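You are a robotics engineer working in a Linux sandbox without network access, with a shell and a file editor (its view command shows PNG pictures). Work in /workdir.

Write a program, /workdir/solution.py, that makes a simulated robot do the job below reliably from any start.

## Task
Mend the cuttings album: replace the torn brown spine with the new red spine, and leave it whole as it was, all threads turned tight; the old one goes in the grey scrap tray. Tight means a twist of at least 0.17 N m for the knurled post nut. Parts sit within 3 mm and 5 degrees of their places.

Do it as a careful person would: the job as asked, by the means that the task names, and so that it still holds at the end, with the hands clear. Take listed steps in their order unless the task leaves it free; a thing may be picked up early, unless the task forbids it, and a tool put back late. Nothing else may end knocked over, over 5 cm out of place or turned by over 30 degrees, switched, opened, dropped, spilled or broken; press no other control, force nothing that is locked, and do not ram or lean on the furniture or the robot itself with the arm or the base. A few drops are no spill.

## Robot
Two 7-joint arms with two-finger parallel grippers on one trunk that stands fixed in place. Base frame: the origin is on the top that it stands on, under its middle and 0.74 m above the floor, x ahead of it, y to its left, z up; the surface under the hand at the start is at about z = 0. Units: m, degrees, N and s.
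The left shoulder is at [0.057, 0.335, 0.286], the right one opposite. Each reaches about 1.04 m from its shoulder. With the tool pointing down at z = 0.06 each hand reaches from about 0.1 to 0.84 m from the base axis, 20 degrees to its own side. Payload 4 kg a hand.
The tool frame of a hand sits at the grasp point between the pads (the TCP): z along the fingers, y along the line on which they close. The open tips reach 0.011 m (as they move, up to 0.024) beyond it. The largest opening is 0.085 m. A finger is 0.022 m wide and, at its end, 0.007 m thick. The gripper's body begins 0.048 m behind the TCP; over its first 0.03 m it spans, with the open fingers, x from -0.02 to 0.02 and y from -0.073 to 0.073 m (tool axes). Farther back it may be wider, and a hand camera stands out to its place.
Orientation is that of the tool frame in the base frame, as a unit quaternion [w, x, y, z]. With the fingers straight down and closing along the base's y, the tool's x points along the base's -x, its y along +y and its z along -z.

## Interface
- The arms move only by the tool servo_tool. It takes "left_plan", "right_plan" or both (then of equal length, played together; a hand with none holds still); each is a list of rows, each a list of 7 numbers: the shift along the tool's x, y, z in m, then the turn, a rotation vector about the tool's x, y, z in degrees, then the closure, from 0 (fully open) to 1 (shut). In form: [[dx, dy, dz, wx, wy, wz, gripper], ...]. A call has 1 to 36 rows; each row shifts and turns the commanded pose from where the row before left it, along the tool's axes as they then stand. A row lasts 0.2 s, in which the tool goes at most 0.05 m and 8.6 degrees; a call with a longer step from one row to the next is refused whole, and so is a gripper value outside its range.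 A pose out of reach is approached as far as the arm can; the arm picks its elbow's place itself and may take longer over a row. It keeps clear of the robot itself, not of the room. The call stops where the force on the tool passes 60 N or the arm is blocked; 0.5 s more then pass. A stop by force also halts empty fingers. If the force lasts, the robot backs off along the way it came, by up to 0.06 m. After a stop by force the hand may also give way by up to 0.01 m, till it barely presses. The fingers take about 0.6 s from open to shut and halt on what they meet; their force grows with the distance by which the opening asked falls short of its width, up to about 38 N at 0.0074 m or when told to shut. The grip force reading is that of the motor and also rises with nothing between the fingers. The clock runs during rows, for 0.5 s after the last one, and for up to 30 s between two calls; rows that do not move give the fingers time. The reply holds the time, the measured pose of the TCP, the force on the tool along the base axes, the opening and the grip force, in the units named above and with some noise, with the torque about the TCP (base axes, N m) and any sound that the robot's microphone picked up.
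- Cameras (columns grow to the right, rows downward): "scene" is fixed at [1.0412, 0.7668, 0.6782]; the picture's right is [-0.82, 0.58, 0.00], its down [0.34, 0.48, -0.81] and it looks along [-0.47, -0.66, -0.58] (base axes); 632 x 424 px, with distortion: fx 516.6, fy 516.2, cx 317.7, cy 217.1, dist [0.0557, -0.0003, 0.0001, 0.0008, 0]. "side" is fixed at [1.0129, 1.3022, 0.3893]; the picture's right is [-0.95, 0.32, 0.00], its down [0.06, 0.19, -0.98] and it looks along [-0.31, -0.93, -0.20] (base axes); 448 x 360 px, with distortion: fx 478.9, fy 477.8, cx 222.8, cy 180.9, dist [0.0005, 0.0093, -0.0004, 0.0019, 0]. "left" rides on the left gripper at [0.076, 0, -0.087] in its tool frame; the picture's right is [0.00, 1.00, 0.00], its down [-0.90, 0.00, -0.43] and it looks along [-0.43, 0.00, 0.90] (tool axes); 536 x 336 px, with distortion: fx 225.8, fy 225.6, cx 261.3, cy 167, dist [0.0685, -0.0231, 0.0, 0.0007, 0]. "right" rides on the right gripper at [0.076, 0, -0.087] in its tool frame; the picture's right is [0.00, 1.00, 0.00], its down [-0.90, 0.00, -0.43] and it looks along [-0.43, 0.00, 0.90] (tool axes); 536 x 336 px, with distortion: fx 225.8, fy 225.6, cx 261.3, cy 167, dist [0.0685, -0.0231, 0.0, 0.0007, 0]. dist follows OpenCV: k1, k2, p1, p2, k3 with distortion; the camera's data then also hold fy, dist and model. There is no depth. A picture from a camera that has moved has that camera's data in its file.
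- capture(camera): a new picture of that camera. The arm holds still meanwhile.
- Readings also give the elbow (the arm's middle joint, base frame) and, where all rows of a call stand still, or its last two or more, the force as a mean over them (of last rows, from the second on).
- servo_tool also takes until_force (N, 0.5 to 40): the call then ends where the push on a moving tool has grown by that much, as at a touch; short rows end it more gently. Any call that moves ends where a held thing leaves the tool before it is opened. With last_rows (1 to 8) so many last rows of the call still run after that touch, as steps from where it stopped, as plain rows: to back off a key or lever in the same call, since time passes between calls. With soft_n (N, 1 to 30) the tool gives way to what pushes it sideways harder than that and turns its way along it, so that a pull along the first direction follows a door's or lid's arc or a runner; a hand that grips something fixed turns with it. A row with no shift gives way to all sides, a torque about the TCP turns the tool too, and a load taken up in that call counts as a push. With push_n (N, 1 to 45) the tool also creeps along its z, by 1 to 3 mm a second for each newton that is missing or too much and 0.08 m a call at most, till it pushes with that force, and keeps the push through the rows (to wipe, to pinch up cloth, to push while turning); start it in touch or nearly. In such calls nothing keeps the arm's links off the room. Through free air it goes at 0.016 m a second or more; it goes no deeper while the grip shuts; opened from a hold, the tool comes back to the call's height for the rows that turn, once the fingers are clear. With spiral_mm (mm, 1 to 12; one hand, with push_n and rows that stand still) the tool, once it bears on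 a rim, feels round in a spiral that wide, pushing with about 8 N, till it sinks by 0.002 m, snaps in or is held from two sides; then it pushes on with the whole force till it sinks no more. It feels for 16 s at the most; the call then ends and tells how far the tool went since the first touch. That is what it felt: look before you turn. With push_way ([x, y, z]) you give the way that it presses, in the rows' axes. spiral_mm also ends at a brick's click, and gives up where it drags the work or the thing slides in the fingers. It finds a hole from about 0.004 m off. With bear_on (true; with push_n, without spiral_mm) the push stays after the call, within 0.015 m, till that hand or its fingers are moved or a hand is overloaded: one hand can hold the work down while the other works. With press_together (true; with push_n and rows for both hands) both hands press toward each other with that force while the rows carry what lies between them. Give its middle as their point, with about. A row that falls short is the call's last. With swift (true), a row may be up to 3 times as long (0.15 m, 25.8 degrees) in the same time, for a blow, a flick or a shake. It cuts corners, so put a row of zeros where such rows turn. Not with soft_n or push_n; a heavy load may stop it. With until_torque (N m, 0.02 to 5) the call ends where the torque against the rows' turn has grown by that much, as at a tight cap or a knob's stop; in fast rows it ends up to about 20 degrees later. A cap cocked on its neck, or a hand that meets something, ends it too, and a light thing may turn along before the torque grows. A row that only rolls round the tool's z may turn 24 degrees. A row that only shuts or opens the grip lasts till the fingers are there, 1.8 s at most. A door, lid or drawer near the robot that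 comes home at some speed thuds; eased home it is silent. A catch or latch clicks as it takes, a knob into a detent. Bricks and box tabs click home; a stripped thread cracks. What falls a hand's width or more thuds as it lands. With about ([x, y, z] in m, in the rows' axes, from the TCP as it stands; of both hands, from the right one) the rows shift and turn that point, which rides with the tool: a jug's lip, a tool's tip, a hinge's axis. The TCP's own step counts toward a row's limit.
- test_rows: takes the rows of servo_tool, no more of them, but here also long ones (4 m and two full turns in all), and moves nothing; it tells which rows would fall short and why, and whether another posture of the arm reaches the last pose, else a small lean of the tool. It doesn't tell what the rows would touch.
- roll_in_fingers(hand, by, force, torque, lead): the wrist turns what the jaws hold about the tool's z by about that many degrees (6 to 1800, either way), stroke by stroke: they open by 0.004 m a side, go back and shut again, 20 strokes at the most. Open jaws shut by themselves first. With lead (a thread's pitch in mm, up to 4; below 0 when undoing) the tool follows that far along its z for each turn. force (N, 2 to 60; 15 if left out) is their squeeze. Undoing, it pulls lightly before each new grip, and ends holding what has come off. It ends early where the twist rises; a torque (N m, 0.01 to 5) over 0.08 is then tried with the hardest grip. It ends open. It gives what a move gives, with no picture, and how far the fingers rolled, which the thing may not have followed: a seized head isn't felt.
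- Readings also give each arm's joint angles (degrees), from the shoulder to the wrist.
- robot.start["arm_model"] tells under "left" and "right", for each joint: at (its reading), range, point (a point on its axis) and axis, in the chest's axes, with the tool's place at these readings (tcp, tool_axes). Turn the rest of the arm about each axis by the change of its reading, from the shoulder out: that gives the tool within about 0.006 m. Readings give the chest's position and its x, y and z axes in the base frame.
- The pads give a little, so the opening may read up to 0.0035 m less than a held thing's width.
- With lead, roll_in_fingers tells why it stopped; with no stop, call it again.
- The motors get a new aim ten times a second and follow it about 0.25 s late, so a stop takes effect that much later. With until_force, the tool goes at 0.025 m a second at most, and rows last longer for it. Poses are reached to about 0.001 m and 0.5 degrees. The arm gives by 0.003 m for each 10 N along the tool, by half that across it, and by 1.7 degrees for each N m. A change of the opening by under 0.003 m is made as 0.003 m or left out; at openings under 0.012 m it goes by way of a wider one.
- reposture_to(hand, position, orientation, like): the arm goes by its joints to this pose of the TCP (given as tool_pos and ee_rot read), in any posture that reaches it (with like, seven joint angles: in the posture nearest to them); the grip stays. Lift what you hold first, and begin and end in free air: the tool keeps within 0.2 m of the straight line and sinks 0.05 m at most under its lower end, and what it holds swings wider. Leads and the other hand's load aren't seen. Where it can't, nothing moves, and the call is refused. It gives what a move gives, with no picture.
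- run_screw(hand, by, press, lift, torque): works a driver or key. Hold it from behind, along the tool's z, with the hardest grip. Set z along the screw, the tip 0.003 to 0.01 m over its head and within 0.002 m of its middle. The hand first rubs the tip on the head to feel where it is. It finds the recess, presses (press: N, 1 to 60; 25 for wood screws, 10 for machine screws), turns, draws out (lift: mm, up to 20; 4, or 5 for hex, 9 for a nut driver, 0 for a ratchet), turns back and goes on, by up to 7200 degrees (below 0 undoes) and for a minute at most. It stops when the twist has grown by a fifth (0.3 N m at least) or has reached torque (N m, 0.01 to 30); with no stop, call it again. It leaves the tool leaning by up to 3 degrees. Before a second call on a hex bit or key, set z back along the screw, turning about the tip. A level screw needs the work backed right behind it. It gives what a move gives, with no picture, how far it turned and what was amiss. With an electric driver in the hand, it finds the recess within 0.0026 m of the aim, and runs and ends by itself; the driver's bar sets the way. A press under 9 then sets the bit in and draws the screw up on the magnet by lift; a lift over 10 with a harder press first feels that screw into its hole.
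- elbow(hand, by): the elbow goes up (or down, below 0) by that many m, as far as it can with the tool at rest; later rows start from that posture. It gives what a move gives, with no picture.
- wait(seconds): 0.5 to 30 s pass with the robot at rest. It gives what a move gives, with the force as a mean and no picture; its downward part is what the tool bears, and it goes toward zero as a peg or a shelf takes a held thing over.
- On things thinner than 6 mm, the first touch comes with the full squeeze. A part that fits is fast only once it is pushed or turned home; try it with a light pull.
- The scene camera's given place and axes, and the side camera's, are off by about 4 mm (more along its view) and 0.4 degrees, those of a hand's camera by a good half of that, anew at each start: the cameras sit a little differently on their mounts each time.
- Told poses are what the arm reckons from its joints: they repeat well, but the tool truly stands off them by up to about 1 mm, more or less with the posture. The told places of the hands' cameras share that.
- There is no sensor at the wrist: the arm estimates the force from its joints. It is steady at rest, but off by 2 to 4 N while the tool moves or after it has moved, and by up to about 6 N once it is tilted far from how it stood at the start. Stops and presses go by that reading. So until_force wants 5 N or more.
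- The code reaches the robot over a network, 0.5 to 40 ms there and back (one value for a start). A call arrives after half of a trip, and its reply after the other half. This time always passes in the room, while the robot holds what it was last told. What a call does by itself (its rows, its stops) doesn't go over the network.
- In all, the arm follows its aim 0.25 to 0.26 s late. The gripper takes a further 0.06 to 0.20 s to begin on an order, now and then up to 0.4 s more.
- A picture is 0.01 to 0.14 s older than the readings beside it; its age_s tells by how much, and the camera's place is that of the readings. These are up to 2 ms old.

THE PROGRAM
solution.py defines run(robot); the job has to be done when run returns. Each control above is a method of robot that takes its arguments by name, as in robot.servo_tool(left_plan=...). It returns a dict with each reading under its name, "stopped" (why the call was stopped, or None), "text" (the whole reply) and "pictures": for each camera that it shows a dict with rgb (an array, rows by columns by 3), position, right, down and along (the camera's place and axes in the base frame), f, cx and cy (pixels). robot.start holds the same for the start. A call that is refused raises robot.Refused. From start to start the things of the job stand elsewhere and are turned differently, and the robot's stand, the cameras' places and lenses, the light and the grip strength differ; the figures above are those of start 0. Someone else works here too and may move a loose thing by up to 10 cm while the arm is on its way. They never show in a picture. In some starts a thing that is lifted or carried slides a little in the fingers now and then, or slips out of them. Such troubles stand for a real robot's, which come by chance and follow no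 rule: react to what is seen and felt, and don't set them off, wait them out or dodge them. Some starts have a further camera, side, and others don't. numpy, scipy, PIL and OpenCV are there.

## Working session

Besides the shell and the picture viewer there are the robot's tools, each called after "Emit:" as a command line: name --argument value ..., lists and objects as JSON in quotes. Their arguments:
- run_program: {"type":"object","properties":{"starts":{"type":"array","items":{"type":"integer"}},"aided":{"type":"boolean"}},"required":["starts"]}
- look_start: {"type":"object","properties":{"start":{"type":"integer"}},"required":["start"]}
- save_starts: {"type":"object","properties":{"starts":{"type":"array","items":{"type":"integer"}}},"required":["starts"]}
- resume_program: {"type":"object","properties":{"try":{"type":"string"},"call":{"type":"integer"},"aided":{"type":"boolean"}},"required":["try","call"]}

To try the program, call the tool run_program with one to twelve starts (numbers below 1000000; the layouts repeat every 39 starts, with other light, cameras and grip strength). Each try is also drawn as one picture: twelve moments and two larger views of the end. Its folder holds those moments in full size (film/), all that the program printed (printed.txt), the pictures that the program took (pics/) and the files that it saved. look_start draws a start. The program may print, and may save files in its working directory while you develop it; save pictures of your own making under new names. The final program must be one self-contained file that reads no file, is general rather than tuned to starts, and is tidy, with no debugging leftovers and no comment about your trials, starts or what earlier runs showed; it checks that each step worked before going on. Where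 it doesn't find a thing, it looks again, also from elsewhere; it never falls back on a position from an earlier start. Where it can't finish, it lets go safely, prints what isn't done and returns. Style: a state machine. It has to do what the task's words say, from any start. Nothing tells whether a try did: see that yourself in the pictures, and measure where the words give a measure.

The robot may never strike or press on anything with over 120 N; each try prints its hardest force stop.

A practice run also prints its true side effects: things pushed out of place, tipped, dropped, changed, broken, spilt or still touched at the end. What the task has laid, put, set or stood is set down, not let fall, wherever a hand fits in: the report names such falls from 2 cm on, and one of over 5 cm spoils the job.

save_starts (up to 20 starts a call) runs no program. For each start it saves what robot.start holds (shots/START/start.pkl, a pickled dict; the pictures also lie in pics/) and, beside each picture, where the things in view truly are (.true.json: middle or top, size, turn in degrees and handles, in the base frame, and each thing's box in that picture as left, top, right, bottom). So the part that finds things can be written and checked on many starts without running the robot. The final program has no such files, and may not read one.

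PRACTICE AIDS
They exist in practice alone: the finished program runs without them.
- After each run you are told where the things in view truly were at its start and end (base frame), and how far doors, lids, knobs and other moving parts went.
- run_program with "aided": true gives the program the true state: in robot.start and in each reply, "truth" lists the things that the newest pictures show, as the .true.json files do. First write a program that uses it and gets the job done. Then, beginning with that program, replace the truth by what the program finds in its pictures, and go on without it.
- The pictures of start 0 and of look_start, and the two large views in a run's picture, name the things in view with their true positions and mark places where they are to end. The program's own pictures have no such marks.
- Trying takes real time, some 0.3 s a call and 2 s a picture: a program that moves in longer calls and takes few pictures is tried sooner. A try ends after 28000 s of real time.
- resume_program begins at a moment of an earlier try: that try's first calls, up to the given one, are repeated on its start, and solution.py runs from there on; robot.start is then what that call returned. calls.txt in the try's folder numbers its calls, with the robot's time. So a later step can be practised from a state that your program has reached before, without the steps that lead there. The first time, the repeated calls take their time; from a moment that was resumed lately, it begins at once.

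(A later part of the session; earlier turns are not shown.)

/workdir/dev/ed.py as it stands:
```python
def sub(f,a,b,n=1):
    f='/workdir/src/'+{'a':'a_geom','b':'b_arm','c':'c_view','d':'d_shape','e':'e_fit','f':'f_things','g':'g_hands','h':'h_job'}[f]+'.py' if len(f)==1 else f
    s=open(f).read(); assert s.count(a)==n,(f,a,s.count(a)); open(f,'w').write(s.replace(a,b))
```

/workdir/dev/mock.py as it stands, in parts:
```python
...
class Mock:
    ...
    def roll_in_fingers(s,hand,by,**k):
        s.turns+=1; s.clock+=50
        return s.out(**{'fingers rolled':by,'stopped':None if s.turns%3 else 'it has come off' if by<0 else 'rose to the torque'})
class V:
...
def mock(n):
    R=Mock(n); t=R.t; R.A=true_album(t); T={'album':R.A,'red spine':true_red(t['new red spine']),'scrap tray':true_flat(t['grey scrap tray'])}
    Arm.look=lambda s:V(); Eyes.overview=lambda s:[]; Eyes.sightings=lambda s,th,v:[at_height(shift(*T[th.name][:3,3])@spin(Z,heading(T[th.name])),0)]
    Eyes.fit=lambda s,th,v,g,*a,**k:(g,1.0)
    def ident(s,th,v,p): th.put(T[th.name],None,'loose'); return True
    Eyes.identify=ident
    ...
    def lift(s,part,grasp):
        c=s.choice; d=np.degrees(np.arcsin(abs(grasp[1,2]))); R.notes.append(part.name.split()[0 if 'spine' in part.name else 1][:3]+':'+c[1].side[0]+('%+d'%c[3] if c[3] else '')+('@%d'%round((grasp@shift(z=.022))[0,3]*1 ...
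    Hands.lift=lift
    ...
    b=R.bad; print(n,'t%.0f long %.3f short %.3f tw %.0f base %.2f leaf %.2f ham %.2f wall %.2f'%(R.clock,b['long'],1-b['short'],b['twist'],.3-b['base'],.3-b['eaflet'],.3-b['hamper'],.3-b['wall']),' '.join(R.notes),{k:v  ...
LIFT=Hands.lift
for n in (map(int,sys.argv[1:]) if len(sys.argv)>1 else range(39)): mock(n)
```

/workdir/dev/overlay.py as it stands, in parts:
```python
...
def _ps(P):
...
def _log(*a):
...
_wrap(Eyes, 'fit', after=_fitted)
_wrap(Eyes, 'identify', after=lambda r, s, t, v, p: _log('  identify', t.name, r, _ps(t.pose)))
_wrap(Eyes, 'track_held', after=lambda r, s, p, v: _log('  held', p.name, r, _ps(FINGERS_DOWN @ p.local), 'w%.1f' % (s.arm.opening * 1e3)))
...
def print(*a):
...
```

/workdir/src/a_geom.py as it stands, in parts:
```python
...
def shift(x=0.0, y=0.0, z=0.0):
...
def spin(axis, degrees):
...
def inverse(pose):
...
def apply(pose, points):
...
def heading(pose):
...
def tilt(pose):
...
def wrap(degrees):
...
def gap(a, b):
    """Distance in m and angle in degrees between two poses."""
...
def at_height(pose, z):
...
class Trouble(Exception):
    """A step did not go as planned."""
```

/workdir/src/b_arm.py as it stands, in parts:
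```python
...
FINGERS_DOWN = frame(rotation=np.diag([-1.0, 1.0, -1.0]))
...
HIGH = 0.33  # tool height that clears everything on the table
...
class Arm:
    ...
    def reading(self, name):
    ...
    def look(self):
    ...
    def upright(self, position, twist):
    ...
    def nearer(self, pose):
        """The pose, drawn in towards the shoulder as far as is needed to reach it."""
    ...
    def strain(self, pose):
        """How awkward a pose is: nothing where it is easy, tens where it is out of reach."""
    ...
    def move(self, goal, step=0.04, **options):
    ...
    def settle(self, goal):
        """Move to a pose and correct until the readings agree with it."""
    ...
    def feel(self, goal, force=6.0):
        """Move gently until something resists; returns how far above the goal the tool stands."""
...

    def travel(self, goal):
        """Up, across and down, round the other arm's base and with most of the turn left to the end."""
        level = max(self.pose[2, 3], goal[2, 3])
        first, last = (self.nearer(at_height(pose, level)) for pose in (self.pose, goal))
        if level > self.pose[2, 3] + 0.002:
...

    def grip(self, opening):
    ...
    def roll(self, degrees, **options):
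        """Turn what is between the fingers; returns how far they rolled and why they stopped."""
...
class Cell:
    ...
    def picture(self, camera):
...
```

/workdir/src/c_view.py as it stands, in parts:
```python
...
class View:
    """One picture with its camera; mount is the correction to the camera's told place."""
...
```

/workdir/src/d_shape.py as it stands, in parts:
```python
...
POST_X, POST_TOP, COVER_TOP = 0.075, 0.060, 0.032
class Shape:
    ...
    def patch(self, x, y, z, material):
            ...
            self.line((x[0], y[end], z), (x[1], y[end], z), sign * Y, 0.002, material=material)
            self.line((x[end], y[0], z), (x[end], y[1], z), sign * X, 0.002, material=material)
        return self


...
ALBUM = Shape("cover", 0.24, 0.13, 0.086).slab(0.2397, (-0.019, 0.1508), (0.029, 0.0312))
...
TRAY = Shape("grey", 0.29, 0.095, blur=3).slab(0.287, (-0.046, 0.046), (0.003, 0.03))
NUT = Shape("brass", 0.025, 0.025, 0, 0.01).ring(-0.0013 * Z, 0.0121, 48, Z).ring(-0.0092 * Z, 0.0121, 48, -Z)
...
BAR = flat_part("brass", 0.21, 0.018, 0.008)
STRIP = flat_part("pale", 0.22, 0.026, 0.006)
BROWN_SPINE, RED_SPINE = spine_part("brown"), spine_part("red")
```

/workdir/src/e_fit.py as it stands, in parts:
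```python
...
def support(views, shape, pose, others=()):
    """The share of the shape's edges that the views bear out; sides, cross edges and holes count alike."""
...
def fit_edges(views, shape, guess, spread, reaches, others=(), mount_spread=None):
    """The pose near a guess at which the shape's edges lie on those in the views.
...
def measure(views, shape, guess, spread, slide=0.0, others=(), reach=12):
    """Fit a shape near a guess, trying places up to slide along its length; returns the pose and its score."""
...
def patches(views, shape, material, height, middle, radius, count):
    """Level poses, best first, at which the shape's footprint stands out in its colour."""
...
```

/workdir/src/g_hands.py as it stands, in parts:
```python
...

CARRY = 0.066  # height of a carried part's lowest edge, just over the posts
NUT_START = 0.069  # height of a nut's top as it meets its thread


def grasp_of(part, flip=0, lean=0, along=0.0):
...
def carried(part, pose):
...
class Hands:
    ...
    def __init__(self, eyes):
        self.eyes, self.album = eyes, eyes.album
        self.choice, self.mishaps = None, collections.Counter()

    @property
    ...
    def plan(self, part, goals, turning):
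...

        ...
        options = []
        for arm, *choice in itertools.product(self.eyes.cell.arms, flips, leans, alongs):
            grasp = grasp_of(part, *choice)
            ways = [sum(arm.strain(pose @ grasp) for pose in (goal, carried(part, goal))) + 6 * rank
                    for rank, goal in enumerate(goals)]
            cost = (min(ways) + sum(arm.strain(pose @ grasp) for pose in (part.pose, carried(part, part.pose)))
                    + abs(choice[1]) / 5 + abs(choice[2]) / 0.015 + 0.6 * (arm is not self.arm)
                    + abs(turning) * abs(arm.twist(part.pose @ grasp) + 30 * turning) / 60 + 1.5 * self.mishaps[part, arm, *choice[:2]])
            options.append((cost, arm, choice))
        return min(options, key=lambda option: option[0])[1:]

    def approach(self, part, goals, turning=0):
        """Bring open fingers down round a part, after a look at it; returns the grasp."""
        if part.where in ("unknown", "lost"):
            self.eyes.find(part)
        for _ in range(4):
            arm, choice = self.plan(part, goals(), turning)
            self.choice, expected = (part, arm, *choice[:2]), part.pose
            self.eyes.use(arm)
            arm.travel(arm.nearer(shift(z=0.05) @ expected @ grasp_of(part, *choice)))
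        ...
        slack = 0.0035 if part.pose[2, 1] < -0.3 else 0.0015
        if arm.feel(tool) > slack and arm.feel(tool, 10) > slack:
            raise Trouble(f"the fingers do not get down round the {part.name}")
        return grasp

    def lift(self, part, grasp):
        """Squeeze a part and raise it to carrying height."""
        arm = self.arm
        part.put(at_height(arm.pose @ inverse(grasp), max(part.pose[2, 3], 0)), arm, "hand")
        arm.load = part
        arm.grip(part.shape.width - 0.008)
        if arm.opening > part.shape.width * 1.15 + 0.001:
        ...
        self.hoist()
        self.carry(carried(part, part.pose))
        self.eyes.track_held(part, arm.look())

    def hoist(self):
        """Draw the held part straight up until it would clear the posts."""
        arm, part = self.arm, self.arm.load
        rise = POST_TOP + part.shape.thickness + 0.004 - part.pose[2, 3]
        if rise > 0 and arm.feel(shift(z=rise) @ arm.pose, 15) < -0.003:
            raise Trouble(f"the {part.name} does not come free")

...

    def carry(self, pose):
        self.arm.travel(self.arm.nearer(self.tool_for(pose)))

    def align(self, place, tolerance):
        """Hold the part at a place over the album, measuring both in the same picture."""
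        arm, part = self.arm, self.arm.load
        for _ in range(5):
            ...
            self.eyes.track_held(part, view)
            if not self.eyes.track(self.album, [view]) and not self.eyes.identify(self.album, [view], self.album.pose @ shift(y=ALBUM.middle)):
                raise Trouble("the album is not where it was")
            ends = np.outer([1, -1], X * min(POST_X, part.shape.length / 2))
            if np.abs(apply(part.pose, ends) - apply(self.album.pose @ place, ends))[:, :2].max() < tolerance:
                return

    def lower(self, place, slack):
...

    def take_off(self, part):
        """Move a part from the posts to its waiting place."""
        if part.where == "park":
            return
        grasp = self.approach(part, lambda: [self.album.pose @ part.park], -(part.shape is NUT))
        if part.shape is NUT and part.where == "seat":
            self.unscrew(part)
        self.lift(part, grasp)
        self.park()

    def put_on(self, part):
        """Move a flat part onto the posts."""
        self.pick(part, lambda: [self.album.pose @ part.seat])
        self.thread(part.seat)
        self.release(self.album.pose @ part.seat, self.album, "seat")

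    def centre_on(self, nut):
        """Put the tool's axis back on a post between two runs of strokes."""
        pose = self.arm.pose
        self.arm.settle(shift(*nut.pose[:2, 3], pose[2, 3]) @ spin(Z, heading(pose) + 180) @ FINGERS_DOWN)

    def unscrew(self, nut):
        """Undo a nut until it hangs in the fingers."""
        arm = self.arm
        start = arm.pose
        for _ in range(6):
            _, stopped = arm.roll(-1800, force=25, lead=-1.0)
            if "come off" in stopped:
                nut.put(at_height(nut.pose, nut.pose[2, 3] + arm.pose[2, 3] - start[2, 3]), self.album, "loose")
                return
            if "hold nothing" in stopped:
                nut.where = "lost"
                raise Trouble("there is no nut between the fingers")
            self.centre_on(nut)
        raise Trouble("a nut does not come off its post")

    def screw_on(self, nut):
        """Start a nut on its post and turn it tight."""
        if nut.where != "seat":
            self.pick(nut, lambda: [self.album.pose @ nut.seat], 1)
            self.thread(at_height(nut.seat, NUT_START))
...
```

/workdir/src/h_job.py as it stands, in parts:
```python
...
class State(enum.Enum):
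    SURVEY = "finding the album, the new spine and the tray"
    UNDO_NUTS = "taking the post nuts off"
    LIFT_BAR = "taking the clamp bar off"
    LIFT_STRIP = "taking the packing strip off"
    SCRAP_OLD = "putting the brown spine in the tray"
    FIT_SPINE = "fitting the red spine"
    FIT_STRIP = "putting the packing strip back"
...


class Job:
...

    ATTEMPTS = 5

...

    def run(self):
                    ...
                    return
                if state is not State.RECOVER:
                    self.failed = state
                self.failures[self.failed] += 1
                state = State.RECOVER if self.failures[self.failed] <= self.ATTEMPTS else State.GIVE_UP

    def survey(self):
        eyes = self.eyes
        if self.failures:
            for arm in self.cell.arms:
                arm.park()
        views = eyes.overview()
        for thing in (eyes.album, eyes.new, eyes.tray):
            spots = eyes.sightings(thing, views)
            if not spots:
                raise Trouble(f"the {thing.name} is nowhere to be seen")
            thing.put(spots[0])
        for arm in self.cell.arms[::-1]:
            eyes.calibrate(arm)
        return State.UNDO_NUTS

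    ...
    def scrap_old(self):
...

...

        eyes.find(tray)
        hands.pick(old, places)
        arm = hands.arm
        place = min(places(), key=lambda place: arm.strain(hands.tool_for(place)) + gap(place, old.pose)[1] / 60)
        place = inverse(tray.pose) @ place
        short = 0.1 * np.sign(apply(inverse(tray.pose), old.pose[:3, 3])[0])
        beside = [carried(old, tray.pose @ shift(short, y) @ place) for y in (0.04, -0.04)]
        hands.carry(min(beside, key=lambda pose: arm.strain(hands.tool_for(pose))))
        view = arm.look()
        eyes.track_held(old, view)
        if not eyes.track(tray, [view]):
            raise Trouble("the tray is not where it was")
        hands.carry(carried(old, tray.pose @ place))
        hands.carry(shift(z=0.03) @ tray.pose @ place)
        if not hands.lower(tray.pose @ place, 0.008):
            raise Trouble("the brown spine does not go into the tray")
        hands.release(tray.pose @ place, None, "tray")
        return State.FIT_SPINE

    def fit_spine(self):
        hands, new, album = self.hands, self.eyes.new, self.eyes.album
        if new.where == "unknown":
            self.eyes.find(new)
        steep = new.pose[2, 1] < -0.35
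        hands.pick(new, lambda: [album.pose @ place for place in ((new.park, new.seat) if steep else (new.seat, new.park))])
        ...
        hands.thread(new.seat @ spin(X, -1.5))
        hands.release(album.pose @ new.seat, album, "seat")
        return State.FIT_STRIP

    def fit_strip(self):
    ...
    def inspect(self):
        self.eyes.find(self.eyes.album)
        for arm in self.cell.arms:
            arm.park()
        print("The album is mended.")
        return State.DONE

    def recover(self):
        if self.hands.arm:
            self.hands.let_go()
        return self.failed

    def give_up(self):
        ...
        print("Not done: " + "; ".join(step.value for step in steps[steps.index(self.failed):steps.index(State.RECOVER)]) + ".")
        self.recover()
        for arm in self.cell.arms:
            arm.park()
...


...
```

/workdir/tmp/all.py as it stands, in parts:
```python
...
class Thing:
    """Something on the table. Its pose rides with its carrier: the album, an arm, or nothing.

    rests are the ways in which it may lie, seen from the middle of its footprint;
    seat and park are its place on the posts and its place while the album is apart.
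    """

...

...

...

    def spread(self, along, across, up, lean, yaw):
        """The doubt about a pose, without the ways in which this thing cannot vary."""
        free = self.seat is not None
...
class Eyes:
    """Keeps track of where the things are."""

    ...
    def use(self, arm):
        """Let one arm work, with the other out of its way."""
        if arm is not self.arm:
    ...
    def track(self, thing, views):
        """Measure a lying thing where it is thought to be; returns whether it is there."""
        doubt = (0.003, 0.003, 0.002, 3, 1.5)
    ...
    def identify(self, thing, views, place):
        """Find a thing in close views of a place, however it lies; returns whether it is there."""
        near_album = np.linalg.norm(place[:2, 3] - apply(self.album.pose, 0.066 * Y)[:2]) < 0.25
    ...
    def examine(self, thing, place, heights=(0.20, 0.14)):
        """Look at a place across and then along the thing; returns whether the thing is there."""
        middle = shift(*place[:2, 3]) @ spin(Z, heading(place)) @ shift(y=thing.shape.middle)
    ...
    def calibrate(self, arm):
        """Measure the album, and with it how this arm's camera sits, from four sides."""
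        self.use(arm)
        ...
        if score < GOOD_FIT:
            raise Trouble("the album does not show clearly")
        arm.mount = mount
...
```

View /workdir/tmp/a.png

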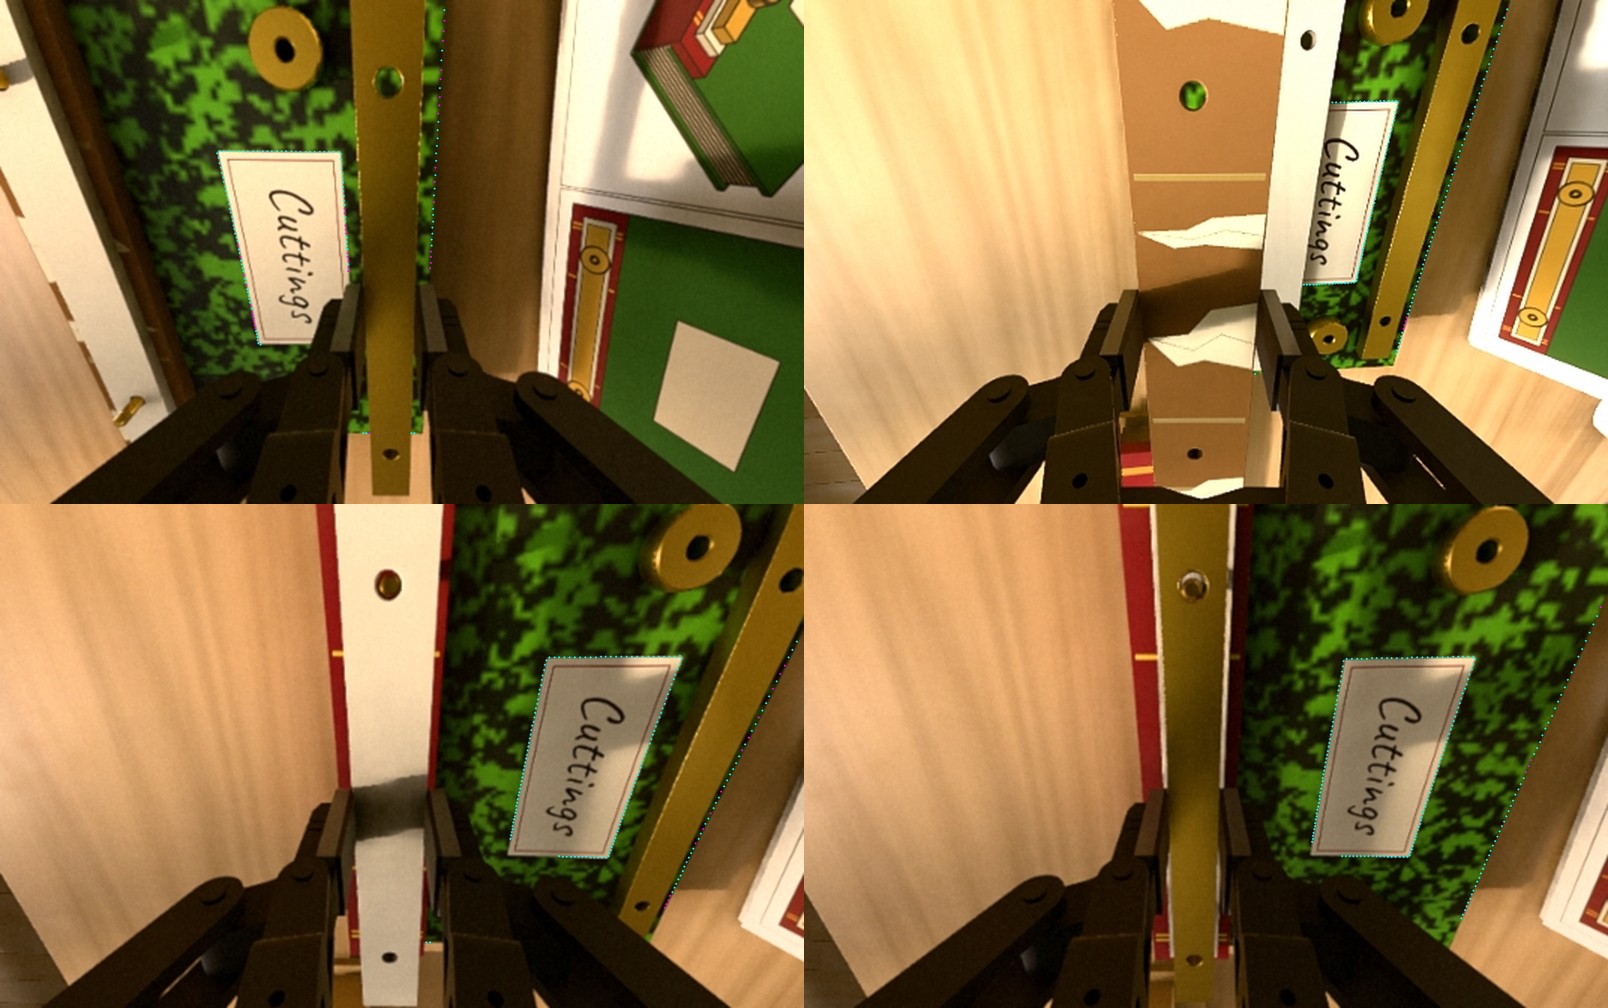

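```bash
cd /workdir; python3 - <<'E'
exec(open('/workdir/dev/ed.py').read())
sub('d','''sign * X, 0.002, material=material)''','''sign * X, 0.002, material=material, kind="across")''')
sub('b','''    def travel(self, goal):
        """Up, across and down, round the other arm's base and with most of the turn left to the end."""
        level = max(self.pose[2, 3], goal[2, 3])
''','''    def travel(self, goal, level=0.0):
        """Up, across and down, round the other arm's base and with most of the turn left to the end."""
        level = max(level, self.pose[2, 3], goal[2, 3])
''')
E
cat > src/f_things.py <<'E'


# ---------------------------------------------------------------- things

GOOD_FIT = 0.6
SPINE_RESTS = [shift(0, 0.002, 0.041) @ spin(X, 8), shift(0, 0.011, 0.018) @ spin(X, -33)]


class Thing:
    """Something on the table. Its pose rides with its carrier: the album, an arm, or nothing.

    rests are the ways in which it may lie, seen from the middle of its footprint;
    seat and park are its place on the posts and its place while the album is apart.
    """

    def __init__(self, name, shape, rests=None, colour=None, top=None, seat=None, park=None):
        self.name, self.shape, self.seat, self.park = name, shape, seat, park
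        self.rests = rests or [shift(z=shape.height)]
        self.colour, self.top = colour or shape.material, top or shape.height
        self.carrier, self.local, self.where = None, None, "unknown"

    @property
    def pose(self):
        return self.carrier.pose @ self.local if self.carrier else self.local

    @property
    def footprint(self):
        """The level pose on the table under the thing's middle."""
        return shift(*self.pose[:2, 3]) @ spin(Z, heading(self.pose)) @ shift(y=self.shape.middle)

    def put(self, pose, carrier=None, where=None):
        self.carrier, self.local = carrier, inverse(carrier.pose) @ pose if carrier else pose
        self.where = where or self.where

    def spread(self, along, across, up, lean, yaw):
        """The doubt about a pose, without the ways in which this thing cannot vary."""
        if self.shape is NUT:
            return [along, across, up, lean, lean, 0]
        free = self.seat is not None
        return [along, across, up * free, lean * free, min(lean, 4) * free, yaw]


class Eyes:
    """Keeps track of where the things are."""

    def __init__(self, cell):
        self.cell, self.arm, self.work_area = cell, None, None
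        self.album = Thing("album", ALBUM, [shift(y=-ALBUM.middle)], "green", COVER_TOP)
        self.tray = Thing("scrap tray", TRAY, [shift()], top=0.02)
        self.nuts = [Thing("post nut", NUT, seat=shift(side * POST_X, 0, 0.064), park=shift(side * 0.085, 0.096, 0.042))
                     for side in (1, -1)]
        self.bar = Thing("clamp bar", BAR, seat=shift(z=0.054), park=shift(0, 0.131, 0.040))
        self.strip = Thing("packing strip", STRIP, seat=shift(z=0.046), park=shift(0, 0.062, 0.038))
        # A spine is parked the wrong way round, its flange on the tops of the posts and its wall on the cover.
        perch = shift(0.02, 0, POST_TOP) @ spin(Z, 180) @ spin(X, 4) @ shift(0, -0.007, 0.008)
        self.old, self.new = (Thing(name, shape, SPINE_RESTS, top=0.028, seat=shift(z=0.040), park=perch)
                              for name, shape in (("brown spine", BROWN_SPINE), ("red spine", RED_SPINE)))
        self.parts = [*self.nuts, self.bar, self.strip, self.old, self.new]
        for part in self.parts[:-1]:
            part.carrier, part.local, part.where = self.album, part.seat, "seat"

    def use(self, arm):
        """Let one arm work, with the other out of its way."""
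        if arm is not self.arm:
            next(other for other in self.cell.arms if other is not arm).park()
            self.arm = arm

    def others(self, thing):
        return [(other.shape, other.pose) for other in (self.album, *self.parts)
                if other is not thing and other.where not in ("unknown", "lost")]

    def fit(self, thing, views, guess, spread, slide=0.0, reach=12):
        return measure(views, thing.shape, guess, thing.spread(*spread), slide * (thing.shape is not NUT),
                       self.others(thing), reach)

    def over_album(self, pose):
        x, y, _ = apply(inverse(self.album.pose), pose[:3, 3])
        return abs(x) < 0.125 and -0.03 < y < 0.155

    def note(self, thing, pose):
        """Record a thing's measured pose, and what lying there means."""
        if thing.seat is None:
            return thing.put(pose, None, "loose")
        (x, y, z), (from_park, _) = apply(inverse(self.album.pose @ thing.seat), pose[:3, 3]), gap(self.album.pose @ thing.park, pose)
        if thing.shape is NUT and np.hypot(x, y) < 0.003 and z > -0.004:
            where = "tight" if thing.where == "tight" and z < 0.003 else "seat"
            thing.put(shift(z=np.clip(z, 0, 0.006)) @ self.album.pose @ thing.seat, self.album, where)
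        elif thing.shape is not NUT and np.hypot(x, y) < 0.006 and abs(z) < 0.004:
            thing.put(self.album.pose @ thing.seat, self.album, "seat")
        elif self.over_album(pose) and pose[2, 3] > COVER_TOP:
            thing.put(pose, self.album, "park" if from_park < 0.006 else "loose")
        else:
            inside = np.all(np.abs(apply(inverse(self.tray.pose), pose[:3, 3])) < [0.03, 0.03, 0.04])
            thing.put(pose, None, "tray" if inside else "loose")

    def track(self, thing, views):
        """Measure a lying thing where it is thought to be; returns whether it is there."""
        doubt = (0.003, 0.003, 0.001, 2, 1.5) if thing.where == "loose" else (0.003, 0.003, 0, 0, 1.5)
        pose, score = self.fit(thing, views, thing.pose, doubt, 0.008 * (thing is not self.album), 9)
        if score >= GOOD_FIT:
            self.note(thing, pose)
        return score >= GOOD_FIT

    def track_held(self, part, view):
        """Measure how a part sits in the fingers, where it may have slid or tipped."""
        doubt = (0.004, 0.001, 0.003, 6 if part.shape.height > 0.02 else 3, 0.7)
        guesses = [part.pose]
        if part is self.new and tilt(part.pose) < 10:
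            guesses.append(part.pose @ shift(y=2 * part.shape.middle) @ spin(Z, 180))
        fits = [self.fit(part, [view], guess, doubt, 0.012, 9) for guess in guesses]
        if max(score for _, score in fits) < 0.8:
            moves = [shift(z=z) for z in (0.005, -0.005)] + [spin(Y, pitch) for pitch in (7, -7, 14, -14) if part.shape is not NUT]
            fits += [self.fit(part, [view], part.pose @ move, doubt, 0.012, 9) for move in moves]
        pose, score = max(fits, key=lambda fit: fit[1])
        if score >= GOOD_FIT:
            part.put(pose, part.carrier)
        return score >= GOOD_FIT

    def guesses(self, thing, views, place):
        """Poses near a place at which the views suggest the thing: on the table, the album or the posts."""
        near = thing.seat is not None and gap(place, self.album.footprint)[0] < 0.25
        for floor in (0.0, COVER_TOP, 0.046, POST_TOP) if near else (0.0,):
            for spot in patches(views, thing.shape, thing.colour, floor + thing.top, place[:2, 3], 0.16, 2):
                away = wrap(heading(place) - heading(spot))
                turns = [away] if thing.shape is NUT else [0, 180] if len(thing.rests) > 1 else [180 * round(away / 180)]
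                if not floor or self.over_album(spot):
                    yield from (at_height(spot, floor) @ spin(Z, yaw) @ rest for yaw in turns for rest in thing.rests)
        if near and thing.where != "unknown":
            seat = self.album.pose @ thing.seat
            yield from (seat, at_height(seat, POST_TOP + thing.shape.thickness), self.album.pose @ thing.park)

    def identify(self, thing, views, place):
        """Find a thing in close views of a place, however it lies; returns whether it is there."""
        fits = [self.fit(thing, views, guess, (0.01, 0.008, 0.008, 12, 4), 0.024) for guess in self.guesses(thing, views, place)]
        twins = [pose for shape, pose in self.others(thing) if shape is thing.shape]
        fits = [(pose, score) for pose, score in fits if score >= GOOD_FIT and all(gap(pose, twin)[0] > 0.015 for twin in twins)]
        if fits:
            self.note(thing, max(fits, key=lambda fit: fit[1])[0])
        return bool(fits)

    def examine(self, thing, place, heights=(0.20, 0.14)):
        """Look at a place across and then along the thing; returns whether the thing is there."""
        def viewpoint(arm, height, yaws):
            poses = [at_height(place, height) @ spin(Z, yaw) @ FINGERS_DOWN @ shift(x) for yaw in yaws for x in (0.01, -0.03)]
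            return min(poses, key=lambda pose: arm.strain(arm.nearer(pose)))

        self.use(min(self.cell.arms, key=lambda arm: arm.strain(viewpoint(arm, 0.06, (0, 180))) + (arm is not self.arm)))
        views = []
        for height, yaws in zip(heights, ((90, -90), (0, 180))):
            self.arm.travel(self.arm.nearer(viewpoint(self.arm, height, yaws)))
            views.append(self.arm.look())
        return self.identify(thing, views, place)

    def overview(self):
        """Pictures from the fixed camera and from both hands as they stand."""
        return [View(self.cell.picture("scene")), *(arm.look() for arm in self.cell.arms)]

    def sightings(self, thing, views, near, radius):
        """Places near a pose that show the thing's colour and size and are safe to go to, likeliest first."""
        stands = [np.zeros(2), *(arm.shoulder[:2] for arm in self.cell.arms)]
        spots = patches(views, thing.shape, thing.colour, thing.top, near[:2, 3], radius, 4)
        return [at_height(spot, 0) @ spin(Z, 180 * round(wrap(heading(near) - heading(spot)) / 180)) for spot in spots
                if np.linalg.norm(spot[:2, 3] - stands, axis=1).min() > 0.1
                and (self.work_area is None or np.linalg.norm(spot[:2, 3] - self.work_area) < 0.58)]

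    def find(self, thing):
        """Look for a thing where it was last seen, then all round that place from higher up."""
        place = thing.footprint
        for _ in range(3):
            if not self.examine(thing, place):
                break
            if gap(place, thing.footprint)[0] < 0.05:
                return
            place = thing.footprint
        for arm in self.cell.arms:
            arm.park()
        for spot in self.sightings(thing, self.overview(), place, 0.35):
            if self.examine(thing, spot, (HIGH, HIGH)) and self.examine(thing, thing.footprint):
                return
        thing.where = "lost"
        raise Trouble(f"the {thing.name} is nowhere to be seen")

    def follow(self, thing, view):
        """Keep up with the album or the tray without moving a full hand; returns whether it was measured closely."""
        if self.track(thing, [view]) or self.identify(thing, [view], thing.footprint):
            return True
        spots = self.sightings(thing, self.overview(), thing.footprint, 0.15)
        if not spots:
            raise Trouble(f"the {thing.name} is not where it was")
        thing.put(spots[0] @ thing.rests[0])
        return False

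    def confirm(self, part):
        """Look at a part that was laid down; only seeing it elsewhere counts against the touch."""
        views, where = [self.arm.look()], part.where
        if part.carrier:
            self.track(self.album, views)
        if not self.track(part, views) or part.where != where:
            self.examine(part, part.footprint)
        if part.where != where:
            raise Trouble(f"the {part.name} is not where it was laid")

    def calibrate(self, arm):
        """Measure the album, and with it how this arm's camera sits, from four sides."""
        self.use(arm)
        middle = self.album.footprint[:2, 3]
        views, sense = [], np.copysign(1, arm.wound)
        for twist, height in ((115, 0.18), (40, 0.125), (-35, 0.17), (-110, 0.12)):
            arm.travel(arm.nearer(arm.upright((*middle, height), twist * sense)))
            views.append(arm.look())
        fits = [(0.0, None, None)]
        for spot in patches(views, ALBUM, "green", COVER_TOP, middle, 0.16, 1):
            for yaw in (0, 180):
                self.album.put(at_height(spot, 0) @ spin(Z, yaw) @ self.album.rests[0])
                for view in views:
                    view.mount = np.eye(4)
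                self.album.put(fit_edges(views, ALBUM, self.album.pose, [0.01, 0.01, 0, 0, 0, 3], [12, 12, 8, 4, 3, 2, 2],
                                         self.others(self.album), [0.003, 0.003, 0.004, 0.3, 0.3, 0.3]))
                worst = min(support([view], ALBUM, self.album.pose, self.others(self.album)) for view in views)
                bar = self.fit(self.bar, views, self.bar.pose, (0.002, 0.002, 0.001, 0, 0.5), reach=6)[1]
                fits.append((min(worst, bar + 0.25), self.album.pose, views[0].mount))
        score, pose, mount = max(fits, key=lambda fit: fit[0])
        if score:
            self.album.put(pose, where="loose")
        if score < GOOD_FIT:
            raise Trouble("the album does not show clearly")
        arm.mount = mount
E
python3 - <<'E'
exec(open('/workdir/dev/ed.py').read())
sub('g','CARRY = 0.066  # height of a carried part\'s lowest edge, just over the posts','CARRY = 0.072  # height of a carried part\'s lowest edge, a little over the posts')
sub('g','''NUT_START = 0.069  # height of a nut's top as it meets its thread
''','''NUT_START = 0.069  # height of a nut's top as it meets its thread
LEAST_TURN = 1400  # a nut that gets tight in fewer degrees has gone on askew
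''')
sub('g','''        self.choice, self.mishaps = None, collections.Counter()
''','''        self.blocked, self.turned = collections.defaultdict(list), collections.Counter()
''')
sub('g','''        for arm, *choice in itertools.product(self.eyes.cell.arms, flips, leans, alongs):
            grasp = grasp_of(part, *choice)
''','''        for arm, flip, lean, along in itertools.product(self.eyes.cell.arms, flips, leans, alongs):
            grasp = grasp_of(part, flip, lean, along)
            tried = sum(along == old_along and abs(wrap(2 * (flip - old_flip))) < 80 for old_flip, _, old_along in self.blocked[part])
''')
sub('g','''                    + abs(choice[1]) / 5 + abs(choice[2]) / 0.015 + 0.6 * (arm is not self.arm)
                    + abs(turning) * abs(arm.twist(part.pose @ grasp) + 30 * turning) / 60 + 1.5 * self.mishaps[part, arm, *choice[:2]])
            options.append((cost, arm, choice))
''','''                    + abs(lean) / 5 + abs(along) / 0.015 + 0.6 * (arm is not self.arm) + 3 * tried
                    + abs(turning) * abs(arm.twist(part.pose @ grasp) + 30 * turning) / 60)
            options.append((cost, arm, (flip, lean, along)))
''')
sub('g','''        if part.where in ("unknown", "lost"):
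            self.eyes.find(part)
        for _ in range(4):
            arm, choice = self.plan(part, goals(), turning)
            self.choice, expected = (part, arm, *choice[:2]), part.pose
''','''        for _ in range(4):
            (arm, choice), expected = self.plan(part, goals(), turning), part.pose
''')
sub('g','''        if arm.feel(tool) > slack and arm.feel(tool, 10) > slack:
''','''        if arm.feel(tool) > slack and arm.feel(tool, 10) > slack:
            self.blocked[part].append(choice)
''')
sub('g','''        arm = self.arm
        part.put(at_height(arm.pose @ inverse(grasp), max(part.pose[2, 3], 0)), arm, "hand")
''','''        arm = self.arm
        start, lay, seated = arm.pose, part.pose, part.where == "seat"
        part.put(at_height(start @ inverse(grasp), lay[2, 3]), arm, "hand")
''')
sub('g','''        self.carry(carried(part, part.pose))
        self.eyes.track_held(part, arm.look())
''','''        arm.move(arm.nearer(self.tool_for(carried(part, part.pose))), 0.01)
        view = arm.look()
        if seated and not self.eyes.track(self.album, [view]) and arm.reading("contact_force")[2] < -4.5:
            arm.feel(start, 11)
            self.release(lay, self.album, "seat")
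            raise Trouble(f"the album comes up with the {part.name}")
        self.eyes.track_held(part, view)
''')
sub('g','''    def carry(self, pose):
        self.arm.travel(self.arm.nearer(self.tool_for(pose)))
''','''    def carry(self, pose):
        """Bring the held part to a pose, at carrying height unless it is nearly there."""
        part, goal = self.arm.load, self.arm.nearer(self.tool_for(pose))
        far = np.linalg.norm(goal[:2, 3] - self.arm.pose[:2, 3]) > 0.012
        self.arm.travel(goal, far * self.tool_for(carried(part, pose))[2, 3])
''')
sub('g','''            if not self.eyes.track(self.album, [view]) and not self.eyes.identify(self.album, [view], self.album.pose @ shift(y=ALBUM.middle)):
                raise Trouble("the album is not where it was")
            ends = np.outer([1, -1], X * min(POST_X, part.shape.length / 2))
            if np.abs(apply(part.pose, ends) - apply(self.album.pose @ place, ends))[:, :2].max() < tolerance:
                return
''','''            seen = self.eyes.follow(self.album, view)
            miss = np.abs(apply(part.pose, ends) - apply(self.album.pose @ place, ends))[:, :2].max()
            if seen and miss < tolerance:
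                return
        if not seen or miss > 0.004:
            raise Trouble(f"the {part.name} cannot be lined up with the album")
''')
sub('g','''        arm, part = self.arm, self.arm.load
        for _ in range(5):
''','''        arm, part = self.arm, self.arm.load
        ends = np.outer([1, -1], X * min(POST_X, part.shape.length / 2))
        for _ in range(5):
''')
s=open('/workdir/src/g_hands.py').read()
s=s[:s.index('    def take_off(self, part):')]+'''    def take_off(self, part):
        """Move a part from the posts to its waiting place."""
        if part.where == "park":
            return
        grasp = self.approach(part, lambda: [self.album.pose @ part.park], -(part.shape is NUT))
        if part.shape is NUT and part.where == "seat":
            self.unscrew(part)
        self.lift(part, grasp)
        self.park()
        self.eyes.confirm(part)

    def put_on(self, part):
        """Move a flat part onto the posts."""
        if part.where == "seat":
            return
        self.pick(part, lambda: [self.album.pose @ part.seat])
        self.thread(part.seat)
        self.release(self.album.pose @ part.seat, self.album, "seat")
        self.eyes.confirm(part)

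    def turn_nut(self, nut, degrees, **options):
        """One run of strokes, begun with the tool's axis on the post; returns why it stopped."""
        arm = self.arm
        if gap(arm.pose, at_height(nut.pose, arm.pose[2, 3]))[0] > 0.0006 or tilt(arm.pose) < 179.5:
            arm.settle(shift(*nut.pose[:2, 3], arm.pose[2, 3]) @ spin(Z, heading(arm.pose) + 180) @ FINGERS_DOWN)
        rolled, stopped = arm.roll(degrees, lead=np.sign(degrees), **options)
        self.turned[nut] += rolled
        if "hold nothing" in stopped:
            nut.where = "lost"
            raise Trouble("there is no nut between the fingers")
        return stopped

    def unscrew(self, nut):
        """Undo a nut until it hangs in the fingers."""
        if not any("come off" in self.turn_nut(nut, -1800, force=25) for _ in range(6)):
            raise Trouble("a nut does not come off its post")
        nut.put(at_height(nut.pose, NUT_START), self.album)
        self.turned[nut] = 0

    def screw_on(self, nut):
        """Start a nut on its post and turn it tight."""
        if nut.where == "seat":
            self.approach(nut, lambda: [nut.pose], 1)
        else:
            self.pick(nut, lambda: [self.album.pose @ nut.seat], 1)
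            self.thread(at_height(nut.seat, NUT_START))
            self.arm.load, self.turned[nut] = None, 0
            nut.put(self.album.pose @ nut.seat, self.album, "seat")
        stops = (self.turn_nut(nut, 1800, force=15, torque=0.35) for _ in range(5))
        if not any("rose to the torque" in stopped or "too hard" in stopped for stopped in stops):
            nut.where = "lost"
            raise Trouble("a nut does not catch its thread")
        self.arm.grip(0.04)
        self.arm.move(self.arm.nearer(shift(z=0.04) @ self.arm.pose), 0.015)
        if self.turned[nut] < LEAST_TURN:
            self.take_off(nut)
            raise Trouble("a nut went on askew")
        nut.where = "tight"
        self.eyes.confirm(nut)

    def let_go(self):
        """After trouble: lay down what is held, open the fingers and lift the hand."""
        arm, part = self.arm, self.arm.load
        if arm.holding:
            try:
                self.hoist()
                return self.park()
            except Trouble:
                if arm.holding:
                    arm.feel(shift(z=-part.pose[2, 3]) @ arm.pose)
        if part:
            self.release(part.pose, None, "lost")
        else:
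            arm.grip(max(arm.asked, min(arm.opening + 0.01, 0.04)))
            arm.move(arm.nearer(at_height(arm.pose, max(arm.pose[2, 3], 0.12))), 0.01)
'''
open('/workdir/src/g_hands.py','w').write(s)

sub('h','ATTEMPTS = 5','ATTEMPTS = 6')
sub('h','''            spots = eyes.sightings(thing, views)
            if not spots:
                raise Trouble(f"the {thing.name} is nowhere to be seen")
            thing.put(spots[0])
        for arm in self.cell.arms[::-1]:
            eyes.calibrate(arm)
''','''            spots = eyes.sightings(thing, views, shift(0.3), 0.85)
            if not spots:
                raise Trouble(f"the {thing.name} is nowhere to be seen")
            thing.put(spots[0] @ thing.rests[0])
        for arm in self.cell.arms[::-1]:
            eyes.calibrate(arm)
        eyes.work_area = (eyes.album.pose[:2, 3] + eyes.new.pose[:2, 3]) / 2
''')
sub('h','''        eyes.find(tray)
        hands.pick(old, places)
''','''        if old.where == "tray":
            return State.FIT_SPINE
        eyes.find(tray)
        hands.pick(old, places)
''')
sub('h','''        short = 0.1 * np.sign(apply(inverse(tray.pose), old.pose[:3, 3])[0])
        beside = [carried(old, tray.pose @ shift(short, y) @ place) for y in (0.04, -0.04)]
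        hands.carry(min(beside, key=lambda pose: arm.strain(hands.tool_for(pose))))
        view = arm.look()
        eyes.track_held(old, view)
        if not eyes.track(tray, [view]):
            raise Trouble("the tray is not where it was")
''','''        short = 0.1 * np.sign(apply(inverse(tray.pose), old.pose[:3, 3])[0])
        for _ in range(3):
            beside = [carried(old, tray.pose @ shift(short, y) @ place) for y in (0.04, -0.04)]
            hands.carry(min(beside, key=lambda pose: arm.strain(hands.tool_for(pose))))
            view, expected = arm.look(), tray.pose
            eyes.track_held(old, view)
            if eyes.follow(tray, view) and gap(expected, tray.pose)[0] < 0.012:
                break
        else:
            raise Trouble("the tray does not stay where it was seen")
''')
sub('h','''        hands.release(tray.pose @ place, None, "tray")
''','''        hands.release(tray.pose @ place @ shift(0, 0.002, -0.034) @ spin(Z, 0) @ SPINE_RESTS[1], None, "tray")
        eyes.confirm(old)
''')
sub('h','''        if new.where == "unknown":
            self.eyes.find(new)
''','''        if new.where == "seat":
            return State.FIT_STRIP
        if new.where == "unknown":
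            self.eyes.find(new)
''')
sub('h','''        hands.release(album.pose @ new.seat, album, "seat")
''','''        hands.release(album.pose @ new.seat, album, "seat")
        self.eyes.confirm(new)
''')
sub('h','''        self.eyes.find(self.eyes.album)
        for arm in self.cell.arms:
            arm.park()
        print("The album is mended.")
''','''        eyes = self.eyes
        eyes.find(eyes.album)
        for nut in eyes.nuts:
            eyes.examine(nut, nut.footprint)
        if any(nut.where != "tight" for nut in eyes.nuts):
            self.failed = State.DO_UP_NUTS
            raise Trouble("a nut is not down on the clamp bar")
        for arm in self.cell.arms:
            arm.park()
        print("The album is mended.")
''')
sub('h','''        if self.hands.arm:
            self.hands.let_go()
        return self.failed
''','''        eyes = self.eyes
        if eyes.arm:
            self.hands.let_go()
        if self.failed is not State.SURVEY:
            eyes.find(eyes.album)
            for part in eyes.parts:
                if part.where == "lost":
                    eyes.find(part)
        return self.failed
''')
sub('h','''        self.recover()
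        for arm''','''        if self.eyes.arm:
            self.hands.let_go()
        for arm''')
sub('h','''                if state is not State.RECOVER:
                    self.failed = state
''','''                if state is not State.RECOVER:
                    self.failed = State.DO_UP_NUTS if state is State.INSPECT else state
''')
sub('h','''            self.failed = State.DO_UP_NUTS
            raise''','''            raise''')
sub('h','''tray.pose @ place @ shift(0, 0.002, -0.034) @ spin(Z, 0) @ SPINE_RESTS[1]''','''tray.pose @ place @ shift(0, -0.005, -0.034) @ SPINE_RESTS[1]''')
E
grep -n "def scrap_old" -A36 src/h_job.py
```

```text
75:    def scrap_old(self):
76-        eyes, hands, old, tray = self.eyes, self.hands, self.eyes.old, self.eyes.tray
77-
78-        def places():
79-            both = [tray.pose @ spin(Z, yaw) @ shift(0, -0.004, 0.038) for yaw in (0, 180)]
80-            return sorted(both, key=lambda place: abs(wrap(heading(place) - heading(old.pose))))
81-
82-        if old.where == "tray":
83-            return State.FIT_SPINE
84-        eyes.find(tray)
85-        hands.pick(old, places)
86-        arm = hands.arm
87-        place = min(places(), key=lambda place: arm.strain(hands.tool_for(place)) + gap(place, old.pose)[1] / 60)
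88-        place = inverse(tray.pose) @ place
89-        short = 0.1 * np.sign(apply(inverse(tray.pose), old.pose[:3, 3])[0])
90-        for _ in range(3):
91-            beside = [carried(old, tray.pose @ shift(short, y) @ place) for y in (0.04, -0.04)]
92-            hands.carry(min(beside, key=lambda pose: arm.strain(hands.tool_for(pose))))
93-            view, expected = arm.look(), tray.pose
94-            eyes.track_held(old, view)
95-            if eyes.follow(tray, view) and gap(expected, tray.pose)[0] < 0.012:
96-                break
97-        else:
98-            raise Trouble("the tray does not stay where it was seen")
99-        hands.carry(carried(old, tray.pose @ place))
100-        hands.carry(shift(z=0.03) @ tray.pose @ place)
101-        if not hands.lower(tray.pose @ place, 0.008):
102-            raise Trouble("the brown spine does not go into the tray")
103-        hands.release(tray.pose @ place @ shift(0, -0.005, -0.034) @ SPINE_RESTS[1], None, "tray")
104-        eyes.confirm(old)
105-        return State.FIT_SPINE
106-
107-    def fit_spine(self):
108-        hands, new, album = self.hands, self.eyes.new, self.eyes.album
109-        if new.where == "seat":
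110-            return State.FIT_STRIP
111-        if new.where == "unknown":
```

```bash
cd /workdir; python3 - <<'E'
exec(open('/workdir/dev/ed.py').read())
sub('f','''            inside = np.all(np.abs(apply(inverse(self.tray.pose), pose[:3, 3])) < [0.03, 0.03, 0.04])''','''            inside = np.all(np.abs(apply(inverse(self.tray.pose), pose[:3, 3])) < 0.032)''')
sub('g','''        """One run of strokes, begun with the tool's axis on the post; returns why it stopped."""
        arm = self.arm
        if gap(arm.pose, at_height(nut.pose, arm.pose[2, 3]))[0] > 0.0006 or tilt(arm.pose) < 179.5:
            arm.settle(shift(*nut.pose[:2, 3], arm.pose[2, 3]) @ spin(Z, heading(arm.pose) + 180) @ FINGERS_DOWN)
        rolled''','''        """One run of strokes; returns why it stopped, or else leaves the tool's axis on the post for the next."""
        arm = self.arm
        rolled''')
sub('g','''            raise Trouble("there is no nut between the fingers")
        return stopped
''','''            raise Trouble("there is no nut between the fingers")
        if not stopped:
            arm.settle(shift(*nut.pose[:2, 3], arm.pose[2, 3]) @ spin(Z, heading(arm.pose) + 180) @ FINGERS_DOWN)
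        return stopped
''')
sub('g','''self.turn_nut(nut, 1800, force=15, torque=0.35) for _ in range(5))''','''self.turn_nut(nut, degrees, force=15, torque=0.35) for degrees in (300, 1800, 1800, 1800, 1800))''')
sub('dev/mock.py',"Eyes.sightings=lambda s,th,v:[at_height(shift(*T[th.name][:3,3])@spin(Z,heading(T[th.name])),0)]","Eyes.sightings=lambda s,th,v,*a:[at_height(shift(*T[th.name][:3,3])@spin(Z,heading(T[th.name]))@shift(y=th.shape.middle),0)]")
sub('dev/mock.py',"def ident(s,th,v,p): th.put(T[th.name],None,'loose'); return True","def ident(s,th,v,p): s.note(th,T[th.name] if th.name in T else th.pose); return True")
sub('dev/mock.py',"c=s.choice;","c=s.choice=CH[0];")
sub('dev/mock.py',"LIFT=Hands.lift\n","LIFT=Hands.lift; CH=[None]; PLAN=Hands.plan\ndef plan(s,part,*a): r=PLAN(s,part,*a); CH[0]=(part,r[0],*r[1]); return r\nHands.plan=plan\n")
sub('dev/mock.py',"s.turns+=1; s.clock+=50","s.turns+=1; s.clock+=50; s.r[hand+'_grip_width']=.025")
E
timeout 570 python3 dev/mock.py 0 4 11 18 22 25 30 32 26 36 2>&1 | cut -c1-220
```

```text
0 t878 long 0.724 short 0.430 tw 115 base 0.30 leaf 0.14 ham 0.07 wall 0.17 nut:l nut:l bar:l str:l bro:l+12 red:l str:l bar:l nut:l nut:l 
4 t926 long 0.724 short 0.427 tw 115 base 0.30 leaf 0.05 ham 0.03 wall 0.17 nut:l nut:l bar:l str:l bro:r red:ld18 red:l str:l bar:l nut:l nut:l 
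11 t961 long 0.724 short 0.430 tw 121 base 0.30 leaf 0.17 ham 0.07 wall 0.24 nut:l nut:r bar:l str:l bro:r-12 red:ld18 red:l str:l bar:l nut:l nut:r 
18 t945 long 0.724 short 0.431 tw 119 base 0.30 leaf 0.16 ham 0.07 wall 0.24 nut:l nut:r bar:r str:r bro:r red:ld18 red:r str:r bar:r nut:r nut:r 
22 t904 long 0.724 short 0.313 tw 128 base 0.05 leaf 0.04 ham 0.30 wall 0.30 nut:r nut:r bar:r str:r bro:l-6 red:r+6@2 str:r bar:r nut:r nut:r 
25 t899 long 0.724 short 0.313 tw 125 base 0.10 leaf 0.04 ham 0.30 wall 0.30 nut:r nut:r bar:r str:r bro:l red:r str:r bar:r nut:r nut:r 
30 t907 long 0.724 short 0.430 tw 123 base 0.30 leaf 0.05 ham 0.30 wall 0.25 nut:l nut:r bar:r str:r bro:r red:l+6 str:r bar:r nut:r nut:r 
32 t923 long 0.724 short 0.430 tw 117 base 0.30 leaf 0.11 ham 0.05 wall 0.23 nut:l nut:r bar:l str:l bro:r-6 red:l str:l bar:l nut:l nut:r 
26 t879 long 0.724 short 0.431 tw 151 base 0.30 leaf 0.10 ham 0.08 wall 0.17 nut:l nut:l bar:l str:l bro:l red:l str:l bar:l nut:l nut:l 
36 t898 long 0.724 short 0.295 tw 115 base 0.30 leaf 0.10 ham 0.30 wall 0.30 nut:l nut:l bar:l str:l bro:r red:l str:l bar:l nut:l nut:l 
```

```bash
cd /workdir; cat > dev/mk.sh <<'E'
#!/bin/sh
cd /workdir; cat src/*.py dev/overlay.py $1 > solution.py; python3 -m py_compile solution.py && cp -r src bak/src_$(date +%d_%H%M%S); wc -l solution.py
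E
python3 - <<'E'
exec(open('/workdir/dev/ed.py').read())
sub('dev/overlay.py',"_log('  identify', t.name, r, _ps(t.pose))","_log('  identify', t.name, r, t.where, _ps(t.pose))")
E
sh dev/mk.sh
```

```text
1329 solution.py
```

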